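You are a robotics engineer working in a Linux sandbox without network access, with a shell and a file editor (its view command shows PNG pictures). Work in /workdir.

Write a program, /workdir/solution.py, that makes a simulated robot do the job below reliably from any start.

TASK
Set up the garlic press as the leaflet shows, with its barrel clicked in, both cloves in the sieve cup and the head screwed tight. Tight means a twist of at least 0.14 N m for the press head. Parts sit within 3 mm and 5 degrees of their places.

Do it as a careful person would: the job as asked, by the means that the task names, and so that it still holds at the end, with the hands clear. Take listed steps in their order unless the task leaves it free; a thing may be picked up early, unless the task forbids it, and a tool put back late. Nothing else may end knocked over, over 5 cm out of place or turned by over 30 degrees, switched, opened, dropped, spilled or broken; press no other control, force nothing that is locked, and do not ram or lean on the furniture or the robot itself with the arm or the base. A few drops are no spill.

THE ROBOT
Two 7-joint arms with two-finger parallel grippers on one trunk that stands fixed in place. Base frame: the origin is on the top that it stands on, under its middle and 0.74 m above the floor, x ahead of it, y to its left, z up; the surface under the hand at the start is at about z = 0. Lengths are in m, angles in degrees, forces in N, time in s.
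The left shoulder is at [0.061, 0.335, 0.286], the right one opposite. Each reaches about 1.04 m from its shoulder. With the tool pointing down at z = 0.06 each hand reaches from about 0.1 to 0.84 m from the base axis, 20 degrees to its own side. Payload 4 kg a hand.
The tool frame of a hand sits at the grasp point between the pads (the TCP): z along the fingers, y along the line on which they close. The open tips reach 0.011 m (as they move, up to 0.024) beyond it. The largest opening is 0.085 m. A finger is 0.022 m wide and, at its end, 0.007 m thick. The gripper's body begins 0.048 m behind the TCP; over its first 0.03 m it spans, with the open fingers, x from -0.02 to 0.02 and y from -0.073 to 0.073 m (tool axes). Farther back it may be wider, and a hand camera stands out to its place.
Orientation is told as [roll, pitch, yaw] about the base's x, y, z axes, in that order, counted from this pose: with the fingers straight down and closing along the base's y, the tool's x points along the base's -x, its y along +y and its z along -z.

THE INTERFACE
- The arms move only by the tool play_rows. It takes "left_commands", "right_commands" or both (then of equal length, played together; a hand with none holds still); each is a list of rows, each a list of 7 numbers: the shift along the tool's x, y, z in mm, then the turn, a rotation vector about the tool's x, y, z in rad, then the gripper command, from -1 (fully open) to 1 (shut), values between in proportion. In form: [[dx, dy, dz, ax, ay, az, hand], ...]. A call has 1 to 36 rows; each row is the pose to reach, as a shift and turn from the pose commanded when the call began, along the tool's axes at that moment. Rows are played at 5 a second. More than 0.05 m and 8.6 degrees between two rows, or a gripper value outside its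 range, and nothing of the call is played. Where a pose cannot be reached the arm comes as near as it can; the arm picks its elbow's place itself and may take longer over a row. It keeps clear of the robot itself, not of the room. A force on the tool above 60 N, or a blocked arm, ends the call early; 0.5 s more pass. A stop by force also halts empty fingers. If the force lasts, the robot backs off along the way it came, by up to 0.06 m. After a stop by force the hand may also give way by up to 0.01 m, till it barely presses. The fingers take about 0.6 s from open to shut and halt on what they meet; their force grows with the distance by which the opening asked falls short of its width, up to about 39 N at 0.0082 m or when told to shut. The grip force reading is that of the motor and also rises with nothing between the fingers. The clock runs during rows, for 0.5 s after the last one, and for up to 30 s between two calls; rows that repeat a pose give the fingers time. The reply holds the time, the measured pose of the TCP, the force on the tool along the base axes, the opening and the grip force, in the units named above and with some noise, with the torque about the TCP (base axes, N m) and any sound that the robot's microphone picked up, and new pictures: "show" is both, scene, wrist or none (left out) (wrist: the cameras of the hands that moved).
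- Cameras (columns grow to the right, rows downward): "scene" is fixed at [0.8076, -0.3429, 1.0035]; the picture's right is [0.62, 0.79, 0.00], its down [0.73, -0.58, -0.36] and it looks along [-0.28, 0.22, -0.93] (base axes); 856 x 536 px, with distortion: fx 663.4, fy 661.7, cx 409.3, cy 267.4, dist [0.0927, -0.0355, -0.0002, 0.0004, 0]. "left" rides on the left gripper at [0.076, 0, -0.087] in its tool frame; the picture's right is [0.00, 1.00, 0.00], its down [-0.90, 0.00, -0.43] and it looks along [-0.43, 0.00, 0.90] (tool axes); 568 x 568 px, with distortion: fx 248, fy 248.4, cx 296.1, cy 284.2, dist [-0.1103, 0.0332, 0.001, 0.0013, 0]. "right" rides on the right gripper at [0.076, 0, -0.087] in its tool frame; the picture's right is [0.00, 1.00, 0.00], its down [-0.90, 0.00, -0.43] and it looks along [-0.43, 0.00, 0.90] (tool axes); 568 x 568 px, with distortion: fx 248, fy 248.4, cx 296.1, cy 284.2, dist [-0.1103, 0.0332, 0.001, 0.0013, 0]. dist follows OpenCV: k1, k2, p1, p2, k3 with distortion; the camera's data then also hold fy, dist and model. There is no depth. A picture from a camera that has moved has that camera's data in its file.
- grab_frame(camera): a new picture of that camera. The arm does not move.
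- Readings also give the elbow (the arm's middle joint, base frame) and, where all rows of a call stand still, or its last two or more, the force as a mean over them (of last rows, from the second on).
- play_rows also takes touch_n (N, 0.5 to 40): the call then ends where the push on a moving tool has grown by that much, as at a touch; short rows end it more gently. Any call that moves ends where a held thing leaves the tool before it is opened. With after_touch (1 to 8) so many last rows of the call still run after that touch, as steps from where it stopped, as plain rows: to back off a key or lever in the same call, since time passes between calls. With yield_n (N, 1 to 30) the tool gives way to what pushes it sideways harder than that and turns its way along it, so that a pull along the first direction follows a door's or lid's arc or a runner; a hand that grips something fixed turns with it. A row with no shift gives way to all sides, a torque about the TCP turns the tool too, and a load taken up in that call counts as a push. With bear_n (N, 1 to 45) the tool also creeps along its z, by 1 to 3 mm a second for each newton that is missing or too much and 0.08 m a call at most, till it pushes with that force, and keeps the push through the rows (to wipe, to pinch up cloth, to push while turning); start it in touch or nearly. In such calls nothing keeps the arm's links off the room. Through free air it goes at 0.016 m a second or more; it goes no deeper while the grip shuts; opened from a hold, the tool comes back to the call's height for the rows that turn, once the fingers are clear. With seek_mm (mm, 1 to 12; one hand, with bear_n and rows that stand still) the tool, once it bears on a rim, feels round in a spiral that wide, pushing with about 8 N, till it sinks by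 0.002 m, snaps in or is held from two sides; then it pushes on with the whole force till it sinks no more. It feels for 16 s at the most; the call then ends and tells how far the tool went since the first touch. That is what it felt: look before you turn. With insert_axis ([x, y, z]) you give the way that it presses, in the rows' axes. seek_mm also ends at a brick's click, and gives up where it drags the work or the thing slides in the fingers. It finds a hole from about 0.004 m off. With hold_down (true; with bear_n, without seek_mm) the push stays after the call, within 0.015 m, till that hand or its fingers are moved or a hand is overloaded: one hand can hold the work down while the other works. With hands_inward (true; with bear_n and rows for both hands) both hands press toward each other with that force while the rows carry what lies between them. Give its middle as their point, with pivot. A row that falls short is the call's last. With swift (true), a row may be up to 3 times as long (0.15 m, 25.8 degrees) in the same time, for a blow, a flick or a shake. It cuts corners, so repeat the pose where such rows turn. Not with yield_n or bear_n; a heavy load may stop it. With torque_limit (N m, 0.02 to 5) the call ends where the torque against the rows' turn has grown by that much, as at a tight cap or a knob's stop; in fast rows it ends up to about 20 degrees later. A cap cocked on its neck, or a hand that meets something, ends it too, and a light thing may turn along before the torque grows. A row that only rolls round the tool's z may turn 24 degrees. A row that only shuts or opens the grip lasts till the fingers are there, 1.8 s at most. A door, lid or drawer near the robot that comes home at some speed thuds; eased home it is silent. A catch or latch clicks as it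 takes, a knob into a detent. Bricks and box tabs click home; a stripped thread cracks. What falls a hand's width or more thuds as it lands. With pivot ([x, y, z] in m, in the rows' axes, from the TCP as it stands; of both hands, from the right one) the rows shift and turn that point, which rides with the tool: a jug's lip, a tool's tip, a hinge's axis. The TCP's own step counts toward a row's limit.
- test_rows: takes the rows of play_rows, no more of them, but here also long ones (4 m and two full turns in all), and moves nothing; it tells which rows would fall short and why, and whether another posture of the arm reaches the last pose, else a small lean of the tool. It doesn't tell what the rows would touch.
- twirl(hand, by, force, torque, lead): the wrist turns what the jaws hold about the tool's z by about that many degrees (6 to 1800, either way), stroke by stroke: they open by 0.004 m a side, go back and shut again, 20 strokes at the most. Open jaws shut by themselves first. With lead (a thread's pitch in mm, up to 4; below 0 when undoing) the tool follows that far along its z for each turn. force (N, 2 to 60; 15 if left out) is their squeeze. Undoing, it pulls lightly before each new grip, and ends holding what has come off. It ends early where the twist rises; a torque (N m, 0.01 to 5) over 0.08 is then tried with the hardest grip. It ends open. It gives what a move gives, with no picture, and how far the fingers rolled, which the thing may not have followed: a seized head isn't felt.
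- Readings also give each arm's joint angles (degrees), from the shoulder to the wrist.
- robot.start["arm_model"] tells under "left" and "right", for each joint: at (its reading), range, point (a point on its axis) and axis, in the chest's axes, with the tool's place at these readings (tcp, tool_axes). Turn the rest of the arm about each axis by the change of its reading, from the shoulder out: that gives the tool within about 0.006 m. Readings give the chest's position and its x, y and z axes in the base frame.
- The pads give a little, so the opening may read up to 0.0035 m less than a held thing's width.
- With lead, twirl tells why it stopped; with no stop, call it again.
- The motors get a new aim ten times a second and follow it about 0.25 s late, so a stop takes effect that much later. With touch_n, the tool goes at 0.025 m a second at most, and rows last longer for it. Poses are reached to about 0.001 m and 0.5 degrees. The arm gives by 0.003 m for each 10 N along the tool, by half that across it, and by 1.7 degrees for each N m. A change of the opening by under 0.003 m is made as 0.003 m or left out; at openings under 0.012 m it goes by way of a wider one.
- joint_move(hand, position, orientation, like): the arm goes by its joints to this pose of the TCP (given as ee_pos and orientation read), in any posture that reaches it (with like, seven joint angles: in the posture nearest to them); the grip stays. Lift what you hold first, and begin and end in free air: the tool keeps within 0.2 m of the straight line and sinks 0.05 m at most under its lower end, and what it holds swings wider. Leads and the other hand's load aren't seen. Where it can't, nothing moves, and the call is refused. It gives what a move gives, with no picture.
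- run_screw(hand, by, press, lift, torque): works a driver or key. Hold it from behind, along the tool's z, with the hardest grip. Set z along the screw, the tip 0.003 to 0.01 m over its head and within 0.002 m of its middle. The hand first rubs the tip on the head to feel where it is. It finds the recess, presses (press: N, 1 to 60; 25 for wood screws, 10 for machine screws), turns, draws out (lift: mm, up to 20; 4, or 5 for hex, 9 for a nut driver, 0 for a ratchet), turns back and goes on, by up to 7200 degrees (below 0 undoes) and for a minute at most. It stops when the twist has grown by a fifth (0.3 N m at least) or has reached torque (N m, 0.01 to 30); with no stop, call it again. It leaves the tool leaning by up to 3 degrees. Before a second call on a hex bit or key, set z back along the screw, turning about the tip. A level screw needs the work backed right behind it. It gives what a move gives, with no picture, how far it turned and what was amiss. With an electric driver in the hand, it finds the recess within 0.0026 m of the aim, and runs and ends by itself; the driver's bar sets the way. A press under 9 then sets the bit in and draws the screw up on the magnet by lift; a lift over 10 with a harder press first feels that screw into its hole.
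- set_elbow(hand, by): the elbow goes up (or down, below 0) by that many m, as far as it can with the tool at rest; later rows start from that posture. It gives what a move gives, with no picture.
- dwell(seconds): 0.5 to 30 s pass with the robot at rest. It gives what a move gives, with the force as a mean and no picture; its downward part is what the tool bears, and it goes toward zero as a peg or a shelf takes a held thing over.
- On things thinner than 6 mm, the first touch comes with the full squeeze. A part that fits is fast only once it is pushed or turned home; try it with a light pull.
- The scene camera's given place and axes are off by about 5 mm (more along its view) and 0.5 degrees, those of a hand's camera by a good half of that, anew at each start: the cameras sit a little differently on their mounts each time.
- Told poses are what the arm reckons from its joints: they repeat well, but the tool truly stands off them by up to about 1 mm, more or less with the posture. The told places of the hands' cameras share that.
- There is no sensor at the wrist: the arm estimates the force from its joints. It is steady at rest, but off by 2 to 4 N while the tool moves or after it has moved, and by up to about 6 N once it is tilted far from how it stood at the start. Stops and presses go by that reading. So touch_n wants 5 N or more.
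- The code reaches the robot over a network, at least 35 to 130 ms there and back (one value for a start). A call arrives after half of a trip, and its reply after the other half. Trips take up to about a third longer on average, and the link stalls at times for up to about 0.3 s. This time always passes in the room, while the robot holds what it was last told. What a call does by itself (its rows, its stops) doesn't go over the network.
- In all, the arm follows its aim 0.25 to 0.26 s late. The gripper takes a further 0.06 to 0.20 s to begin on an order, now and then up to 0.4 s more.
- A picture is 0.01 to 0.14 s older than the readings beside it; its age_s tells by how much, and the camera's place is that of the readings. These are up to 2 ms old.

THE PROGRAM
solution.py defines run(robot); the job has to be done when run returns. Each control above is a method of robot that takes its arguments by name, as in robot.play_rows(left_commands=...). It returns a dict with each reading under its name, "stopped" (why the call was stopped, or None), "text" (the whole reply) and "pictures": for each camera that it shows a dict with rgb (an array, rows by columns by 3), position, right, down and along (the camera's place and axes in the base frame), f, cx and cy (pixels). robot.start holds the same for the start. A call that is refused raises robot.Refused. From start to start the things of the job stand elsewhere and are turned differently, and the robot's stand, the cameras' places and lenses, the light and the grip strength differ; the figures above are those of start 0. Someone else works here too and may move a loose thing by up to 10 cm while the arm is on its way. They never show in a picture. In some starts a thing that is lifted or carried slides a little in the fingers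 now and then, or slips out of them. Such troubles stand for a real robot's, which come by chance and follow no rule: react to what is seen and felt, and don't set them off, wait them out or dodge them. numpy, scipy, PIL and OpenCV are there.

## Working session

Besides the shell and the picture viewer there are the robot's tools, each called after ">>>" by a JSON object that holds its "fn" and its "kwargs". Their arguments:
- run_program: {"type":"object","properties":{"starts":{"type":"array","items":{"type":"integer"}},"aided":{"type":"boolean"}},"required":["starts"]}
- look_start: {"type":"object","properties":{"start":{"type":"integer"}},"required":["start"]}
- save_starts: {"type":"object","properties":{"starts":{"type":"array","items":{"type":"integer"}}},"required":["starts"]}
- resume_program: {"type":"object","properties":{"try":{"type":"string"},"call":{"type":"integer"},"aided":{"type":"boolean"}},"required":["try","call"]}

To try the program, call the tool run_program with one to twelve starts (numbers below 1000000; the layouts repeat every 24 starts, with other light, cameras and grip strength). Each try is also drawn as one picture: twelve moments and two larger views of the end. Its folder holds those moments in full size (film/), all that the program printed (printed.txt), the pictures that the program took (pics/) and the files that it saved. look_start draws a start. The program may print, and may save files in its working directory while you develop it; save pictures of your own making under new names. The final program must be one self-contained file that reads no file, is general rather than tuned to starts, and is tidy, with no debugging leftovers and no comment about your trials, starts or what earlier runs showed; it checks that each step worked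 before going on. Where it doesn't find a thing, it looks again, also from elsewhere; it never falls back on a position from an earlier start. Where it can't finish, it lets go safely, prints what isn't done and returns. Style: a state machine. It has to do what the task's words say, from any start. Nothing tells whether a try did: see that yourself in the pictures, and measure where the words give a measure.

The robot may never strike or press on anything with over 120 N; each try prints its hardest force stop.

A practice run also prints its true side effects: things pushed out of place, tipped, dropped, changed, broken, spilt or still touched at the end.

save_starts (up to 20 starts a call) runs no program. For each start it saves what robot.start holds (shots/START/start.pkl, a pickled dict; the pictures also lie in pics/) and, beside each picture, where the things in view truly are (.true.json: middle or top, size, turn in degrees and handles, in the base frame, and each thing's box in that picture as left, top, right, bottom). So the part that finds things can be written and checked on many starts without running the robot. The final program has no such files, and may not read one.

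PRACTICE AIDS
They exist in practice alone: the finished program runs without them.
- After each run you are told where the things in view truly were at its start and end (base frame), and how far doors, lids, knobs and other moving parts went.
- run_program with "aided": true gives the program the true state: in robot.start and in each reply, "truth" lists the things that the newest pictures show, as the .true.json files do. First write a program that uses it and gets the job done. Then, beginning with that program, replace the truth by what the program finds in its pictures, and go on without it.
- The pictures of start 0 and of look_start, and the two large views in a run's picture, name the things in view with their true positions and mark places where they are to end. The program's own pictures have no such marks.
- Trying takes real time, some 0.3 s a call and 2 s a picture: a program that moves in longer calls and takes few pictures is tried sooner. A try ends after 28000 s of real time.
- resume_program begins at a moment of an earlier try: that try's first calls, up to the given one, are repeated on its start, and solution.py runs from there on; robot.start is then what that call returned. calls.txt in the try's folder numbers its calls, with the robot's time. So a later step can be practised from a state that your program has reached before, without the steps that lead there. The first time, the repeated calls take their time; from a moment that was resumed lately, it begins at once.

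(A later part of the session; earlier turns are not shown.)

```bash
cd /workdir; cat src/a_geometry.py src/b_things.py
```

```text
import math
from collections import Counter, namedtuple
from enum import Enum
from functools import lru_cache
from itertools import islice

import cv2
import numpy as np
from scipy.sparse.csgraph import dijkstra
from scipy.spatial.transform import Rotation

# ----------------------------------------------------------------------------
# Poses (4 x 4 matrices, metres) and solids
# ----------------------------------------------------------------------------

UP = np.array([0.0, 0.0, 1.0])
TOOL_DOWN = np.diag([-1.0, 1.0, -1.0, 1.0])


def unit(v):
    v = np.asarray(v, float)
    return v / np.maximum(np.linalg.norm(v, axis=-1, keepdims=True), 1e-12)


def wrap(degrees, period=360.0):
    return (degrees + period / 2) % period - period / 2


def pose(R=None, t=(0.0, 0.0, 0.0)):
    T = np.eye(4)
    if R is not None:
        T[:3, :3] = R
    T[:3, 3] = t
    return T


def shift(x=0.0, y=0.0, z=0.0):
    return pose(t=(x, y, z))


def raised(T, height):
    return shift(z=height) @ T


def backed(T, distance):
    """A tool pose drawn back along its own fingers."""
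    return T @ shift(z=-distance)


def turn(axis, degrees):
    """Pose(s) turned about axis 0, 1 or 2."""
    a = np.radians(np.asarray(degrees, float))
    T = np.tile(np.eye(4), a.shape + (1, 1))
    i, j = (axis + 1) % 3, (axis + 2) % 3
    T[..., i, i] = T[..., j, j] = np.cos(a)
    T[..., j, i] = np.sin(a)
    T[..., i, j] = -np.sin(a)
    return T


def twist(six):
    """Pose from a shift and a rotation vector."""
    return pose(Rotation.from_rotvec(six[3:]).as_matrix(), six[:3])


def untwist(T):
    return np.r_[T[:3, 3], Rotation.from_matrix(T[:3, :3]).as_rotvec()]


def inv(T):
    return np.linalg.inv(T)


def apply(T, points):
    """Points (n, 3) under one pose or under each of a stack of poses."""
    return points @ np.swapaxes(T[..., :3, :3], -1, -2) + T[..., None, :3, 3]


def gap(A, B):
    """Distance (m) and angle (degrees) between two poses."""
    six = untwist(inv(A) @ B)
    return np.linalg.norm(six[:3]), math.degrees(np.linalg.norm(six[3:]))


def between(A, B, count):
    """`count` poses on the straight way from A to B, ending with B."""
    six = untwist(inv(A) @ B)
    return np.array([A @ twist(six * (i + 1) / count) for i in range(count)])


def heading(v):
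    return math.degrees(math.atan2(v[1], v[0]))


def lean(T):
    """Angle (degrees) between the z of a pose, or of each of a stack, and the vertical."""
    return np.degrees(np.arccos(np.clip(T[..., 2, 2], -1.0, 1.0)))


def ring(radius, count, start=0.0):
    a = np.radians(start + np.arange(count) * 360.0 / count)
    return radius * np.c_[np.cos(a), np.sin(a)]


class PlaneField:
    """Signed distance to a plane figure, looked up in a raster."""

    def __init__(self, loops):
        corners = np.vstack(loops)
        size = np.ptp(corners, axis=0)
        self.cell = max(0.0002, size.max() / 700)
        self.low = corners.min(0) - 0.03
        self.count = np.ceil((size + 0.06) / self.cell).astype(int)
        inside = np.zeros(self.count[::-1], np.uint8)
        cv2.fillPoly(inside, [np.round((loop - self.low) / self.cell * 16).astype(np.int32)
                              for loop in loops], 1, shift=4)
        self.field = self.cell * (cv2.distanceTransform(1 - inside, cv2.DIST_L2, 0)
                                  - cv2.distanceTransform(inside, cv2.DIST_L2, 0) + inside)

    def __call__(self, a, b):
        a, b = (a - self.low[0]) / self.cell + 0.5, (b - self.low[1]) / self.cell + 0.5
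        i, j = np.clip(a, 0, self.count[0] - 1), np.clip(b, 0, self.count[1] - 1)
        return self.field[j.astype(int), i.astype(int)] + self.cell * np.hypot(a - i, b - j)


def along_line(a, b, spacing):
    count = max(1, int(np.linalg.norm(b - a) / spacing))
    return a + np.outer((np.arange(count) + 0.5) / count, b - a), np.tile(unit(b - a), (count, 1))


class Turned:
    """A solid of revolution about z. The profile runs anticlockwise as (r, z) in mm."""

    def __init__(self, profile, at=None, tint=None, shows=True):
        self.profile = np.array(profile, float) / 1000
        self.at, self.tint, self.shows = np.eye(4) if at is None else at, tint, shows
        self.field = None

    def distance(self, p):
        if self.field is None:
            whole = np.vstack([self.profile, self.profile[::-1] * [-1, 1]])
            self.field = PlaneField([whole if self.profile[0, 0] == 0 else self.profile])
        return self.field(np.hypot(p[..., 0], p[..., 1]), p[..., 2])

    def corners(self):
        return np.vstack([np.c_[ring(r, 24), np.full(24, z)] for r, z in self.profile])

    def edges(self, eye, spacing):
        """Points and directions of the edges between a face seen from `eye` and a hidden one."""
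        lines = []
        steps = np.roll(self.profile, -1, 0) - self.profile
        for (r, z), before, after in zip(self.profile, np.roll(steps, 1, 0), steps):
            if r > 0 and before[0] * after[1] > before[1] * after[0]:
                around = ring(1.0, max(8, int(2 * math.pi * r / spacing)))
                seen = [dz * (around @ eye[:2] - r) > dr * (eye[2] - z) for dr, dz in (before, after)]
                around = around[seen[0] != seen[1]]
                lines.append((np.insert(r * around, 2, z, 1), np.insert(around[:, ::-1] * [-1, 1], 2, 0, 1)))
        reach, bearing = max(math.hypot(eye[0], eye[1]), 1e-6), math.atan2(eye[1], eye[0])
        for (r0, z0), (r1, z1) in zip(self.profile, self.profile[1:]):
            if z1 - z0 > 0.0005:
                cosine = (r0 + (r1 - r0) * (eye[2] - z0) / (z1 - z0)) / reach
                for side in (-1, 1) if abs(cosine) < 0.97 else ():
                    a = bearing + side * math.acos(cosine)
                    out = np.array([math.cos(a), math.sin(a), 0.0])
                    lines.append(along_line(r0 * out + z0 * UP, r1 * out + z1 * UP, spacing))
        return lines


class Slab:
    """A plane figure (outline first, then holes; mm) drawn out from z0 to z1."""

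    def __init__(self, loops, z0, z1, at=None, tint=None, shows=True):
        self.loops = [np.array(loop, float) / 1000 for loop in loops]
        self.z0, self.z1, self.shows = z0 / 1000, z1 / 1000, shows
        self.at, self.tint = np.eye(4) if at is None else at, tint
        self.field = None

    def distance(self, p):
        if self.field is None:
            self.field = PlaneField(self.loops)
        flat = self.field(p[..., 0], p[..., 1])
        tall = np.maximum(self.z0 - p[..., 2], p[..., 2] - self.z1)
        return np.hypot(np.maximum(flat, 0), np.maximum(tall, 0)) + np.minimum(np.maximum(flat, tall), 0)

    def corners(self):
        return np.vstack([np.insert(self.loops[0], 2, z, 1) for z in (self.z0, self.z1)])

    def edges(self, eye, spacing):
        """Points and directions of the edges between a face seen from `eye` and a hidden one."""
        lines = []
        for number, loop in enumerate(self.loops):
            step = np.roll(loop, -1, 0) - loop
            outward = np.c_[step[:, 1], -step[:, 0]] * (-1 if number else 1)
            seen = np.sum(outward * (eye[:2] - loop), 1) > 0
            for i, (a, d) in enumerate(zip(loop, step)):
                for z, face_seen in ((self.z0, eye[2] < self.z0), (self.z1, eye[2] > self.z1)):
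                    if seen[i] != face_seen:
                        lines.append(along_line(np.r_[a, z], np.r_[a + d, z], spacing))
                if seen[i] != seen[i - 1]:
                    lines.append(along_line(np.r_[a, self.z0], np.r_[a, self.z1], spacing))
        return lines


class Shape:
    """A rigid thing made of solids."""

    def __init__(self, *solids):
        self.solids = solids
        self.points = np.vstack([apply(s.at, s.corners()) for s in solids])
        self.low, self.high = self.points.min(0), self.points.max(0)
        self.middle = (self.low + self.high) / 2
        self.radius = np.linalg.norm(self.points - self.middle, axis=1).max()

    def distance(self, p):
        return np.min([s.distance((p - s.at[:3, 3]) @ s.at[:3, :3]) for s in self.solids], axis=0)

    def resting(self, R, place, height=0.0):
        """The pose, turned as R, with the middle over a place and the lowest point at a height."""
        T = shift(*place[:2]) @ R @ shift(*-self.middle)
        return raised(T, height - apply(T, self.points)[:, 2].min())

    @lru_cache(None)
    def skin(self, spacing, off=0.0):
        """Points all over the surface, or that far off it."""
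        steps = [np.arange(low - 0.7 * spacing, high + spacing, spacing) for low, high in zip(self.low, self.high)]
        grid = np.stack(np.meshgrid(*steps), -1).reshape(-1, 3)
        d = self.distance(grid)
        points = grid[(d > 0) & (d <= spacing)]
        for _ in range(2):
            slope = np.stack([self.distance(points + e) - self.distance(points - e) for e in 0.001 * np.eye(3)], 1)
            points = points - unit(slope) * (self.distance(points)[:, None] - off)
        return points

    def edges(self, eye, spacing):
        """Points and directions of the edges that can be seen from `eye`."""
        lines = [(apply(s.at, p), d @ s.at[:3, :3].T) for s in self.solids if s.shows
                 for p, d in s.edges((eye - s.at[:3, 3]) @ s.at[:3, :3], spacing)]
        points, directions = np.vstack([p for p, _ in lines]), np.vstack([d for _, d in lines])
        seen = ~self.hides(points, eye, -0.0002)
        return points[seen], directions[seen]

    def hides(self, points, eye, margin):
        """Which points lie behind this shape, grown by `margin`, as seen from `eye`."""
        way = unit(eye - points)
        nearest = np.sum((self.middle - points) * way, 1)
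        miss = np.linalg.norm(points + nearest[:, None] * way - self.middle, axis=1)
        radius = self.radius + margin
        near = np.flatnonzero((miss < radius) & (nearest > -radius))
        run = np.maximum(nearest[near] - radius, 0.0008)
        end = np.minimum(nearest[near] + radius, np.linalg.norm(eye - points[near], axis=1) - 0.02)
        hidden = np.zeros(len(points), bool)
        least = 0.0005
        while len(near):
            d = self.distance(points[near] + run[:, None] * way[near]) - margin
            hidden[near[d < 0]] = True
            run, least = run + np.maximum(d, least), least * 1.06
            going = (d >= 0) & (run < end)
            near, run, end = near[going], run[going], end[going]
        return hidden


def box(x0, x1, y0, y1, z0, z1, **more):
    return Slab([[(x0, y0), (x1, y0), (x1, y1), (x0, y1)]], z0, z1, **more)


def rod(radius, z0, z1, **more):
    return Turned([(0, z0), (radius, z0), (radius, z1), (0, z1)], **more)


# ----------------------------------------------------------------------------
# The things of the job and the robot's fixed parts (mm)
# ----------------------------------------------------------------------------

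def post(x):
    return Turned([(0, 15), (9, 15), (9, 70), (4.9, 70), (4.9, 84), (2.9, 88), (0, 88)], at=shift(x))


YOKE_SIDE = [(74, 8), (66, 16), (44, 16), (22, 36), (-22, 36), (-44, 16), (-66, 16), (-74, 8)]
YOKE_HOLES = [ring(28.5, 6), ring(5.7, 8) + (60, 0), ring(5.7, 8) - (60, 0)]

SHAPES = {
    "leaflet": Shape(box(-210, 210, 0, 1, 0, 306, at=shift(y=-0.093) @ turn(0, -30)),
                     Slab([[(-90, 0), (96, 0), (62, 260)]], -210, 210, at=turn(1, 90) @ turn(2, 90), shows=False)),
    "stand": Shape(box(-84.7, 84.7, -54.7, 54.7, 4.5, 13.7, tint="green"), post(0.06), post(-0.06),
                   box(-82, 82, -52, 52, 0, 15, shows=False), Slab([ring(27, 16), ring(24, 16)], 15, 21, shows=False)),
    "saucer": Shape(Turned([(0, 0), (36, 0), (55, 12.5), (55, 15), (50, 13.5), (37.5, 4), (0, 4)], tint="pale")),
    "catch cup": Shape(Turned([(0, 0), (21.7, 0), (26.4, 32), (20.5, 1.5), (0, 1.5)], tint="pale")),
    "yoke": Shape(Slab([YOKE_SIDE + [(-x, -y) for x, y in YOKE_SIDE], *YOKE_HOLES], -5, 5, tint="green")),
    "barrel": Shape(Turned([(15.3, 0), (21.7, 0), (21.7, 23.3), (28.5, 23.3), (28.5, 26.2), (23, 26.2), (23, 56.8),
                            (21.2, 58), (21.2, 3), (15.3, 3)], tint="brass"),
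                    Slab([ring(25.5, 12), ring(21.2, 12)], 10, 23, tint="brass", shows=False)),
    "sieve cup": Shape(Turned([(0, 0), (19.8, 0), (19.8, 44), (18.5, 1.5), (0, 1.5)], tint="pale")),
    "clove": Shape(Turned([(0, -13.5), (4.6, -12.6), (6.6, -9), (7.2, -4), (6.6, 1), (4.6, 6), (2, 10.5), (0, 13.5)],
                          at=turn(1, 90), tint="garlic")),
    "head": Shape(Turned([(0, 11), (24, 11), (24, 0), (27, 0), (27, 14.5), (12.6, 14.5), (12.6, 32.5), (0, 32.5)], tint="brass"),
                  rod(17.5, 1, 11, shows=False), rod(4.7, 32.5, 60, shows=False),
                  rod(6, -26.3, 26.3, at=shift(z=0.064) @ turn(1, 90), tint="black")),
}

# The ways in which a thing can rest on the table, the usual one first, each with the
# turn about the vertical (degrees) after which it looks the same again.
FLAT, OVER = np.eye(4), turn(1, 180)
RESTS = {"stand": [(FLAT, 180)], "saucer": [(FLAT, 0)], "yoke": [(FLAT, 180)],
         "clove": [(FLAT, 360)], "catch cup": [(FLAT, 0), (turn(1, 81.1), 360), (OVER, 0)],
         "sieve cup": [(FLAT, 0), (turn(1, 90), 360), (OVER, 0)],
         "barrel": [(FLAT, 0), (turn(1, 100.2), 360), (turn(1, 73.1), 360), (OVER, 0)],
         "head": [(turn(1, 90), 360), (turn(0, 112), 360), (FLAT, 180)]}

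MAST = Shape(rod(46, 0, 50), rod(36, 50, 90), box(-90, 75, -28, 28, 80, 115),
             box(-22, 16, -18, 18, 0, 900, at=shift(z=0.1) @ turn(1, -13)))


def finger_reach(opening):
    """How far (m) the fingertips lie beyond the TCP at an opening."""
    return 0.011 + math.sqrt(0.0572 ** 2 - (opening / 2 - 0.0055) ** 2) - 0.0436


@lru_cache(None)
def hand_shape(millimetres):
    """The gripper with its camera, in the tool frame, at an opening."""
    half, tip = millimetres / 2, 1000 * finger_reach(millimetres / 1000)
    knuckle = 58 + 0.22 * half
    across = turn(1, 90) @ turn(2, 90)
    solids = [rod(38, -175, -92), box(-20, 20, -43, 43, -95, -65), box(-20, 20, -20, 20, -65, -56),
              box(-55, -30, -17, 17, -116, -78), box(30, 76, -46, 46, -162, -138),
              box(-13, 13, -22, 22, -25, 2, at=shift(0.076, 0, -0.087) @ turn(1, -25.6))]
    for side in (1, -1):
        pad = [(half, tip), (half, tip - 38), (half + 14, tip - 38), (half + 13, tip - 18), (half + 7, tip)]
        link = [(half - 1, tip - 38), (8, -80), (knuckle, -85), (knuckle + 3, -72), (half + 21, tip - 40)]
        for figure, width in ((pad, 11), (link, 19)):
            solids.append(Slab([[(side * y, z) for y, z in figure[::side]]], -width, width, at=across))
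    return Shape(*solids)
```

```bash
cd /workdir; cat src/c_arm.py src/d_room.py
```

```text
# ----------------------------------------------------------------------------
# The arms
# ----------------------------------------------------------------------------

class Trouble(Exception):
    """A step went wrong in a way that another attempt may put right."""


class Dropped(Trouble):
    """The held thing has left the fingers."""


def euler_zyz(R):
    return np.degrees(np.stack([np.arctan2(R[..., 1, 2], R[..., 0, 2]), np.arccos(np.clip(R[..., 2, 2], -1, 1)),
                                np.arctan2(R[..., 2, 1], -R[..., 2, 0])], -1))


class Chain:
    """Kinematics of one arm; joint angles are in degrees and come in stacks."""

    UPPER, FORE, HAND = 0.4208, 0.3143, 0.3095
    SWIVELS = np.radians([0, -15, 15, -30, 30, -50, 50, -70, 70])

    def __init__(self, start, side):
        model = start["arm_model"][side]
        chest = pose(np.transpose(start["chest axes"]), start["chest position"])
        self.zero = np.array(model["at"])
        self.low, self.high = np.transpose(model["range"])
        self.points = apply(chest, np.array(model["point"]))
        self.axes = unit(np.array(model["axis"]) @ chest[:3, :3].T)
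        self.tool = chest @ pose(Rotation.from_matrix(np.transpose(model["tool_axes"])).as_matrix(), model["tcp"])
        self.shoulder = np.r_[self.points[0, :2], self.points[1, 2]]
        self.sense = np.sign(self.axes[0, 2])
        self.cross = np.cross(np.eye(3), self.axes[:, None])

    def forward(self, q):
        """Tool poses, and a point on each joint's axis with that axis."""
        a = np.radians(q - self.zero)[..., None, None]
        steps = np.tile(np.eye(4), q.shape + (1, 1))
        steps[..., :3, :3] += np.sin(a) * self.cross + (1 - np.cos(a)) * (self.cross @ self.cross)
        steps[..., :3, 3] = self.points - (steps[..., :3, :3] @ self.points[..., None])[..., 0]
        for j in range(1, 7):
            steps[:, j] = steps[:, j - 1] @ steps[:, j]
        turned = steps[..., :3, :3]
        return (steps[:, 6] @ self.tool, (turned @ self.points[..., None])[..., 0] + steps[..., :3, 3],
                (turned @ self.axes[..., None])[..., 0])

    def solve(self, targets, q, rounds=12):
        """The postures nearest to q that reach the targets, and which of them do."""
        for _ in range(rounds):
            T, points, axes = self.forward(q)
            miss = np.c_[targets[:, :3, 3] - T[:, :3, 3],
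                         Rotation.from_matrix(targets[:, :3, :3] @ T[:, :3, :3].swapaxes(1, 2)).as_rotvec()]
            reached = np.linalg.norm(miss * [1, 1, 1, 0.1, 0.1, 0.1], axis=1) < 0.0003
            if reached.all():
                break
            J = np.concatenate([np.cross(axes, T[:, None, :3, 3] - points), axes], 2)
            step = np.degrees(J @ np.linalg.solve(J.swapaxes(1, 2) @ J + 1e-4 * np.eye(6), miss[..., None]))[..., 0]
            step /= np.maximum(1, np.abs(step).max(1, keepdims=True) / 15)
            q = np.clip(q + step, self.low + 3, self.high - 3)
        return q, reached

    def follow(self, q, *targets):
        """Postures along straight ways from posture q through the targets, or None."""
        way, T = [q[None]], self.forward(q[None])[0][0]
        for target in targets:
            distance, angle = gap(T, target)
            for T in between(T, target, 1 + int(distance / 0.012 + angle / 12)):
                q, reached = self.solve(T[None], way[-1])
                if not reached[0] or np.abs(q - way[-1]).max() > 20:
                    return None
                way.append(q)
        return np.vstack(way)

    def postures(self, targets):
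        """Rough postures for the targets: the number of the target of each, and the angles."""
        wrist = targets[:, :3, 3] - self.HAND * targets[:, :3, 2] - self.shoulder
        span = np.linalg.norm(wrist, axis=1)
        which = np.flatnonzero((span > 0.245) & (span < 0.733))
        wrist, span = wrist[which, None], span[which, None, None]
        out = wrist / span
        above = unit(UP - out * out[..., 2:])
        aside = np.cos(self.SWIVELS)[:, None] * above + np.sin(self.SWIVELS)[:, None] * np.cross(above, out)
        along = (self.UPPER ** 2 - self.FORE ** 2 + span ** 2) / (2 * span)
        elbow = along * out + np.sqrt(self.UPPER ** 2 - along ** 2) * aside
        upper, fore = elbow / self.UPPER, (wrist - elbow) / self.FORE
        hinge = unit(np.cross(upper, fore))
        bend = np.degrees(np.arccos(np.sum(upper * fore, -1, keepdims=True)))
        first = euler_zyz(np.stack([np.cross(hinge, upper), hinge, upper], -1))
        last = euler_zyz(np.stack([np.cross(hinge, fore), hinge, fore], -2) @ targets[which, None, :3, :3] * [-1, -1, 1])
        s = self.sense
        q = np.array([np.concatenate([a, bend, b], -1) for a in (first, first * [1, -1, 1] + [180, 0, 180])
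                      for b in (last, last * [1, -1, 1] + [180, 0, 180])])
        q = wrap(q * [s, 1, -s, 1, -s, 1, -s]).reshape(-1, 7)
        which = np.tile(np.repeat(which, len(self.SWIVELS)), 4)
        allowed = np.all((q > self.low + 3) & (q < self.high - 3), 1)
        return which[allowed], q[allowed]

    def strain(self, q):
        """How awkward postures are: twisted, near a joint's end or near a singularity."""
        room = np.minimum(q - self.low, self.high - q)
        return (np.sum((q * [1 / 150, 0, 1 / 70, 0, 1 / 110, 0, 1 / 300]) ** 2, 1)
                + np.sum(np.maximum(0, 1 - room / [25, 15, 25, 18, 25, 15, 30]) ** 2, 1) * 3
                + np.maximum(0, 1 - np.abs(q[:, 5]) / 20) ** 2)

    def balls(self, T, joints):
        """Centres of the balls that cover the arm and its hand; their radii are BALLS."""
        shoulder = np.broadcast_to(self.shoulder, joints[:, 0].shape)
        corners = [shoulder * [1, 1, 0.2], shoulder, joints[:, 3], joints[:, 5], T[:, :3, 3] - 0.175 * T[:, :3, 2]]
        links = [a + (b - a) * (i + 1) / count for a, b, count in zip(corners, corners[1:], (4, 8, 6, 3))
                 for i in range(count)]
        return np.concatenate([np.stack(links, 1), apply(T, HAND_BALLS[:, :3])], 1)


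HAND_BALLS = np.array([(0, 0, -0.125, 0.05), (0, 0.03, -0.065, 0.05), (0, -0.03, -0.065, 0.05), (0, 0.03, -0.01, 0.035),
                       (0, -0.03, -0.01, 0.035), (0.055, 0.02, -0.15, 0.036), (0.055, -0.02, -0.15, 0.036),
                       (0.08, 0, -0.097, 0.03)])
BALLS = np.r_[[0.055] * 3, 0.065, [0.052] * 7, 0.06, [0.048] * 5, 0.052, [0.043] * 3, HAND_BALLS[:, 3]]
LINKS = len(BALLS) - len(HAND_BALLS)
WIDE = 0.085


class Arm:
    """One arm with its gripper and camera, and what it last reported."""

    def __init__(self, robot, side, ear):
        self.robot, self.side, self.ear = robot, side, ear
        self.chain = Chain(robot.start, side)
        self.read(robot.start)
        self.asked = WIDE
        self.mount = inv(self.T) @ camera_pose(robot.start["pictures"][side])
        self.calibrated = False
        self.load, self.hold = None, None

    def read(self, reply):
        side = self.side + "_"
        turned = Rotation.from_euler("xyz", reply[side + "orientation"], degrees=True).as_matrix()
        self.T = pose(turned @ TOOL_DOWN[:3, :3], reply[side + "ee_pos"])
        self.q = np.array(reply[side + "joint angles"], float)
        self.opening, self.squeeze = reply[side + "gripper_width"], reply[side + "gripper_force"]

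    def call(self, control, **arguments):
        """Use a control that moves the arm. Returns whether a touch or a twist ended it."""
        try:
            reply = getattr(self.robot, control)(**arguments)
        except self.robot.Refused as refusal:
            raise Trouble(f"a move of the {self.side} arm was refused: {refusal}") from None
        self.read(reply)
        self.ear(reply["text"])
        stop = reply["stopped"] or ""
        if self.load:
            self.load.T = self.T @ self.hold
            if "left the tool" in stop:
                raise Dropped(f"the {self.load.name} slipped out of the fingers")
        if "out of reach" in reply["text"] or stop and "asked" not in stop and "seek_mm" not in arguments:
            raise Trouble(f"the {self.side} arm stopped short: {stop or 'out of reach'}")
        return bool(stop)

    def play(self, way, **feel):
        """Go through poses, one a row. Returns whether a touch or a twist ended the move."""
        for first in range(0, len(way), 36):
            begin = way[first - 1] if first else self.T
            rows = [[*map(float, untwist(inv(begin) @ T) * [1000, 1000, 1000, 1, 1, 1]), 1 - 2 * self.asked / WIDE]
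                    for T in way[first:first + 36]]
            if self.call("play_rows", **{self.side + "_commands": rows}, **feel):
                return True
        return False

    def stay(self, rows, **feel):
        self.play([self.T] * rows, **feel)

    def move(self, target, pace=0.02, **feel):
        """Go straight to a pose by at most `pace` a row."""
        distance, angle = gap(self.T, target)
        return self.play([*between(self.T, target, max(1, math.ceil(max(distance / pace, angle / 6)))), target], **feel)

    def jaws(self, opening):
        self.asked = float(np.clip(opening, 0.0, WIDE))
        self.stay(3)

    def swing(self, q):
        """Go by the joints to a posture."""
        target = self.chain.forward(q[None])[0][0]
        angles = Rotation.from_matrix((target @ TOOL_DOWN)[:3, :3]).as_euler("xyz", degrees=True)
        self.call("joint_move", hand=self.side, position=target[:3, 3].tolist(), orientation=angles.tolist(), like=q.tolist())
        if gap(self.T, target)[0] > 0.01:
            raise Trouble(f"the {self.side} arm did not arrive")


# ----------------------------------------------------------------------------
# What stands where, and how to get round it
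# ----------------------------------------------------------------------------

class Thing:
    def __init__(self, name, kind=None):
        self.name, self.kind = name, kind or name
        self.shape = SHAPES[self.kind]
        self.T = None           # its pose as last seen
        self.doubt = 0.0        # how far (m) that pose may be off
        self.lost = True
        self.seated = False     # whether it is in its place on the stand

    def middle(self):
        return apply(self.T, self.shape.middle[None])[0]


@lru_cache(None)
def hand_points(millimetres):
    """Points on the gripper: close together on the fingers, farther apart and standing off behind them."""
    fine, middle, coarse = (hand_shape(millimetres).skin(*how) for how in ((0.006,), (0.01,), (0.015, 0.005)))
    return np.vstack([fine[fine[:, 2] > -0.02], middle[np.abs(middle[:, 2] + 0.043) < 0.023], coarse[coarse[:, 2] < -0.064]])


def tool_points(opening, load=None, hold=None):
    points = hand_points(round(1000 * opening))
    return np.vstack([points, apply(hold, load.shape.skin(0.009))]) if load else points


def distances(shape, T, points):
    """Distances of points from a shape; exact only where they come near it."""
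    local = (points - T[:3, 3]) @ T[:3, :3]
    d = np.linalg.norm(np.maximum(np.maximum(shape.low - local, local - shape.high), 0), axis=-1)
    near = d < 0.09
    d[near] = shape.distance(local[near])
    return d


class Balls:
    """An arm as it stands in the way of a camera."""

    def __init__(self, centres, radii):
        self.centres, self.radii = centres, radii

    def hides(self, points, eye, margin):
        way, to = unit(points - eye), self.centres - eye
        along = np.clip(way @ to.T, 0, np.linalg.norm(points - eye, axis=1)[:, None])
        return np.any(np.sum(to ** 2, 1) - 2 * along * (way @ to.T) + along ** 2 < (self.radii + margin) ** 2, 1)


def hidden(points, eye, screens):
    """Which points lie behind one of the screens, given as (shape, pose, margin)."""
    behind = np.zeros(len(points), bool)
    for shape, T, margin in screens:
        back = inv(T)
        behind[~behind] = shape.hides(apply(back, points[~behind]), apply(back, eye[None])[0], margin)
    return behind


class Room:
    """The table with the things on it, the robot, and the space that the arms keep to."""

    REACH = np.array([(-0.2, -0.53), (0.72, 0.47)])
    PARKED = np.array([0.0, -15, 0, 65, 0, 110, 0])

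    def __init__(self, arms):
        self.arms = arms
        self.things = {name: Thing(name) for name in SHAPES if name != "clove"}
        self.things.update({name: Thing(name, "clove") for name in ("first clove", "second clove")})
        self.random = np.random.default_rng(0)

    def known(self, skip=()):
        return [t for t in self.things.values() if t.T is not None and t not in skip]

    def obstacles(self, skip=()):
        return [(MAST, FLAT, 0.006)] + [(t.shape, t.T, t.doubt) for t in self.known(skip)]

    def loose(self):
        """The things that stand by themselves."""
        return [t for t in self.things.values() if not t.seated and all(t is not arm.load for arm in self.arms)]

    def parts(self, thing):
        """A thing's shape, for the stand with those of the parts seated on it, in its own frame."""
        riders = [t for t in self.known() if t.seated and thing.kind == "stand" and t.kind != "clove"]
        return [(t.shape, inv(thing.T) @ t.T) for t in [thing] + riders]

    def put(self, thing, T, doubt):
        """Record where a thing is; seated parts go with the stand."""
        for rider in self.known():
            if rider.seated and thing.kind == "stand":
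                rider.T = T @ inv(thing.T) @ rider.T
        thing.T, thing.doubt, thing.lost = T, doubt, False

    def platforms(self, kind):
        """What a thing of this kind can lie on other than the table: (height, pose, half sizes)."""
        stand, saucer, yoke = (self.things[name] for name in ("stand", "saucer", "yoke"))
        if kind in ("stand", "saucer"):
            return []
        found = [(0.015, stand.T, (0.085, 0.055))] if not stand.lost else []
        if kind == "clove" and not saucer.lost:
            found.append((0.004, saucer.T, (0.045, 0.045)))
        if kind == "clove" and yoke.seated:
            found.append((0.08, yoke.T, (0.07, 0.035)))
        return found

    def supports(self, kind, area):
        """The heights and areas where a thing of this kind may lie."""
        return [(0.0, area)] + [(height, T[:2, 3] + np.outer((-1, 1), (1, 1)) * np.hypot(*half))
                                for height, T, half in self.platforms(kind)]

    def rests_at(self, kind, place, height):
        """Whether there is something at that height under a place."""
        under = [h for h, T, half in self.platforms(kind) if np.all(np.abs(apply(inv(T), place[None])[0, :2]) < half)]
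        return height in under or not under and height == 0

    def has_room(self, thing, T):
        """Whether a thing could be at a pose without going through another."""
        points = apply(T, thing.shape.skin(0.009))
        return all(np.mean(distances(t.shape, t.T, points) < 0.002) < 0.25 and
                   np.linalg.norm(apply(T, thing.shape.middle[None])[0] - t.middle()) > 0.01
                   for t in self.known((thing,)) if not t.lost and (thing.kind, t.kind) != ("clove", "saucer"))

    def screens(self, looking=None):
        """What stands between a camera and the table: (shape, pose, margin)."""
        found = [(MAST, FLAT, 0.01)] + [(t.shape, t.T, 0.01) for t in self.known() if t.kind == "leaflet"]
        for arm in self.arms:
            balls = arm.chain.balls(*arm.chain.forward(arm.q[None])[:2])[0]
            count = LINKS - 1 if arm is looking else len(balls)
            found.append((Balls(np.vstack([balls[0] * [1, 1, 0.2], balls[:count]]), np.r_[BALLS[0], BALLS[:count]]), FLAT, 0.005))
        if looking:
            found.append((hand_shape(round(1000 * looking.opening)), looking.T, 0.002))
        return found

    def free_spots(self, part):
        """Some clear spots of the table to put a part down on, with their costs."""
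        spots = np.stack(np.meshgrid(np.arange(0.12, 0.73, 0.02), np.arange(-0.34, 0.37, 0.02), [0.03]), -1).reshape(-1, 3)
        clear = np.min([distances(shape, T, spots) - doubt for shape, T, doubt in self.obstacles((part,))], 0) - part.shape.radius
        spans = np.array([np.linalg.norm(spots[:, :2] - arm.chain.shoulder[:2], axis=1) for arm in self.arms])
        stand = self.things["stand"].middle()
        handy = np.abs(spans - 0.48) + 0.3 * np.array([np.linalg.norm(stand[:2] - arm.chain.shoulder[:2]) > 0.68
                                                       for arm in self.arms])[:, None]
        cost = (3 * np.linalg.norm(spots - stand, axis=1) + 2 * np.linalg.norm(spots - part.middle(), axis=1)
                + 3 * np.maximum(0, 1 - clear / 0.07) + 20 * np.maximum(0, handy.min(0) - 0.12))
        cost[(clear < 0.02) | (spans.min(0) < 0.17)] = np.inf
        chosen = []
        while len(chosen) < 6 and np.isfinite(cost.min()):
            chosen.append((spots[cost.argmin()], cost.min()))
            cost[np.linalg.norm(spots - chosen[-1][0], axis=1) < 0.07] = np.inf
        return chosen

    def bounds(self):
        """The space round the robot, widened where things of the job stand."""
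        places = [t.middle()[:2] + side for t in self.known() if t.kind != "leaflet" for side in (-0.13, 0.13)]
        corners = np.vstack([self.REACH, *places])
        return corners.min(0), corners.max(0)

    def tool_gaps(self, tools, points, skip=()):
        """For each tool pose, how far the points that ride with it keep from the table and the things."""
        floor = 0.28 if self.things["leaflet"].T is None else 0.0
        gaps = (tools[:, 2, :3] @ points.T).min(1) + tools[:, 2, 3] - floor
        middle = (points.min(0) + points.max(0)) / 2
        radius, centres = np.linalg.norm(points - middle, axis=1).max(), apply(tools, middle[None])[:, 0]
        for shape, T, doubt in self.obstacles(skip):
            near = np.flatnonzero((distances(shape, T, centres) < radius + 0.035) & (gaps > 0))
            if len(near):
                local = apply(inv(T) @ tools[near], points)
                rows, columns = np.nonzero(np.all((local > shape.low - 0.035) & (local < shape.high + 0.035), 2))
                np.minimum.at(gaps, near[rows], shape.distance(local[rows, columns]) - doubt)
        return gaps

    def arm_gaps(self, arm, q, skip=(), other_parked=True):
        """For each posture, how far the arm keeps from the room, the things and the rest of the robot."""
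        balls = arm.chain.balls(*arm.chain.forward(q)[:2])
        other, = (a for a in self.arms if a is not arm)
        others = other.chain.balls(*other.chain.forward((self.PARKED if other_parked else other.q)[None])[:2])[0]
        low, high = self.bounds()
        gaps = np.minimum(balls[..., :2] - low, high - balls[..., :2]).min(2)
        gaps = np.minimum(gaps, (np.linalg.norm(balls[:, :, None] - others, axis=3) - BALLS).min(2) - 0.02)
        own = np.linalg.norm(balls[:, LINKS - 2:, None] - balls[:, None, :9], axis=3) - BALLS[:9]
        gaps[:, LINKS - 2:] = np.minimum(gaps[:, LINKS - 2:], own.min(2))
        links = balls[:, 4:LINKS]
        beneath = np.min([links[..., 2]] + [distances(shape, T, links) - doubt for shape, T, doubt in self.obstacles(skip)], 0)
        gaps[:, 4:LINKS] = np.minimum(gaps[:, 4:LINKS], beneath)
        return (gaps - BALLS)[:, 4:].min(1)

    def is_clear(self, arm, way, points, margin, skip=()):
        """Whether the arm may go through these postures."""
        return (way is not None and self.arm_gaps(arm, way, skip).min() > 0.01
                and self.tool_gaps(arm.chain.forward(way)[0], points, skip).min() > margin)

    def postures(self, arm, targets, near=None, costs=0.0, skip=(), each=2):
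        """Postures that reach one of the tool poses, the best first: (cost, number of the pose, angles)."""
        which, q = arm.chain.postures(targets)
        cost = arm.chain.strain(q) + np.broadcast_to(costs, len(targets))[which]
        if near is not None:
            cost += np.abs(q - near).max(1) / 200 + np.abs(q - near).sum(1) / 600
        given = Counter()
        order = np.argsort(cost)
        while len(order):
            batch, order = order[:120], order[120:]
            exact, reached = arm.chain.solve(targets[which[batch]], q[batch])
            for i in np.flatnonzero(reached & (self.arm_gaps(arm, exact, skip) > 0.02)):
                number = which[batch[i]]
                given[number] += 1
                if given[number] <= each:
                    yield cost[batch[i]], number, exact[i]
            order = order[np.array([given[number] < each for number in which[order]], bool)]

    def route(self, arm, goal):
        """Postures to swing through to a goal. A load is carried as low as is safe."""
        chain, points, skip = arm.chain, tool_points(arm.opening, arm.load, arm.hold), (arm.load,)

        def spare(q):
            return np.minimum(self.arm_gaps(arm, q, skip, other_parked=False) - 0.015,
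                              self.tool_gaps(chain.forward(q)[0], points, skip) - 0.02)

        def heights(T):
            return (T[:, 2, :3] @ points.T).min(1) + T[:, 2, 3]

        shares, levels = (a.ravel() for a in np.meshgrid([0, 0.2, 0.4, 0.6, 0.8, 1], [0.04, 0.07, 0.11, 0.15, 0.22, 0.32]))
        seeds = arm.q + shares[:, None] * (goal - arm.q)
        targets = chain.forward(seeds)[0]
        targets[:, 2, 3] += levels - heights(targets)
        nodes = np.vstack([arm.q, goal, chain.solve(targets, seeds)[0]])
        for extra in (0, 120, 400):
            stray = self.random.normal(0, 1, (extra, 7)) * self.random.uniform(5, 50, (extra, 1))
            middles = arm.q + self.random.uniform(0, 1, (extra, 1)) * (goal - arm.q)
            nodes = np.vstack([nodes, np.clip(middles + stray, chain.low + 5, chain.high - 5)])
            spares = spare(nodes)
            kept = (spares > 0) | (np.arange(len(nodes)) < 2)
            nodes, allowed = nodes[kept], np.minimum(spares[kept] - 0.001, 0)
            height = heights(chain.forward(nodes)[0])
            cost = 1 + np.abs(nodes[:, None] - nodes).max(2) / 20
            if arm.load:
                cost *= 1 + 12 * (height[:, None] + height)
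            checked = set()
            for _ in range(250):
                before = dijkstra(cost, indices=1, return_predecessors=True)[1]
                path = [0]
                while path[-1] > 1 or len(path) == 1:
                    path.append(before[path[-1]])
                if path[-1] < 0:
                    break
                for a, b in zip(path, path[1:]):
                    if (a, b) not in checked:
                        checked.add((a, b))
                        way = np.linspace(nodes[a], nodes[b], 3 + int(np.abs(nodes[a] - nodes[b]).sum() / 5))
                        if spare(way).min() < min(allowed[a], allowed[b]):
                            cost[a, b] = cost[b, a] = 0
                            break
                else:
                    return nodes[path[1:]]
        raise Trouble(f"no free way for the {arm.side} arm")

    def travel(self, arm, goal):
        """Swing to a posture in stretches so short that the tool stays near a straight line."""
        if np.abs(goal - arm.q).max() < 0.5:
            return
        stops = list(self.route(arm, goal))
        while stops:
            track = arm.chain.forward(np.linspace(arm.q, stops[0], 11))[0][:, :3, 3]
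            bulge = np.linalg.norm(track - np.linspace(track[0], track[-1], 11), axis=1).max()
            if bulge > 0.12 or track[:, 2].min() < min(track[0, 2], track[-1, 2]) - 0.03:
                stops.insert(0, (arm.q + stops[0]) / 2)
            else:
                arm.swing(stops.pop(0))

    def park(self, arm):
        """Fold the arm up high, out of the way of the other arm and of the scene camera."""
        self.travel(arm, np.r_[self.PARKED[:6], np.clip(arm.q[6], -165, 165)])
```

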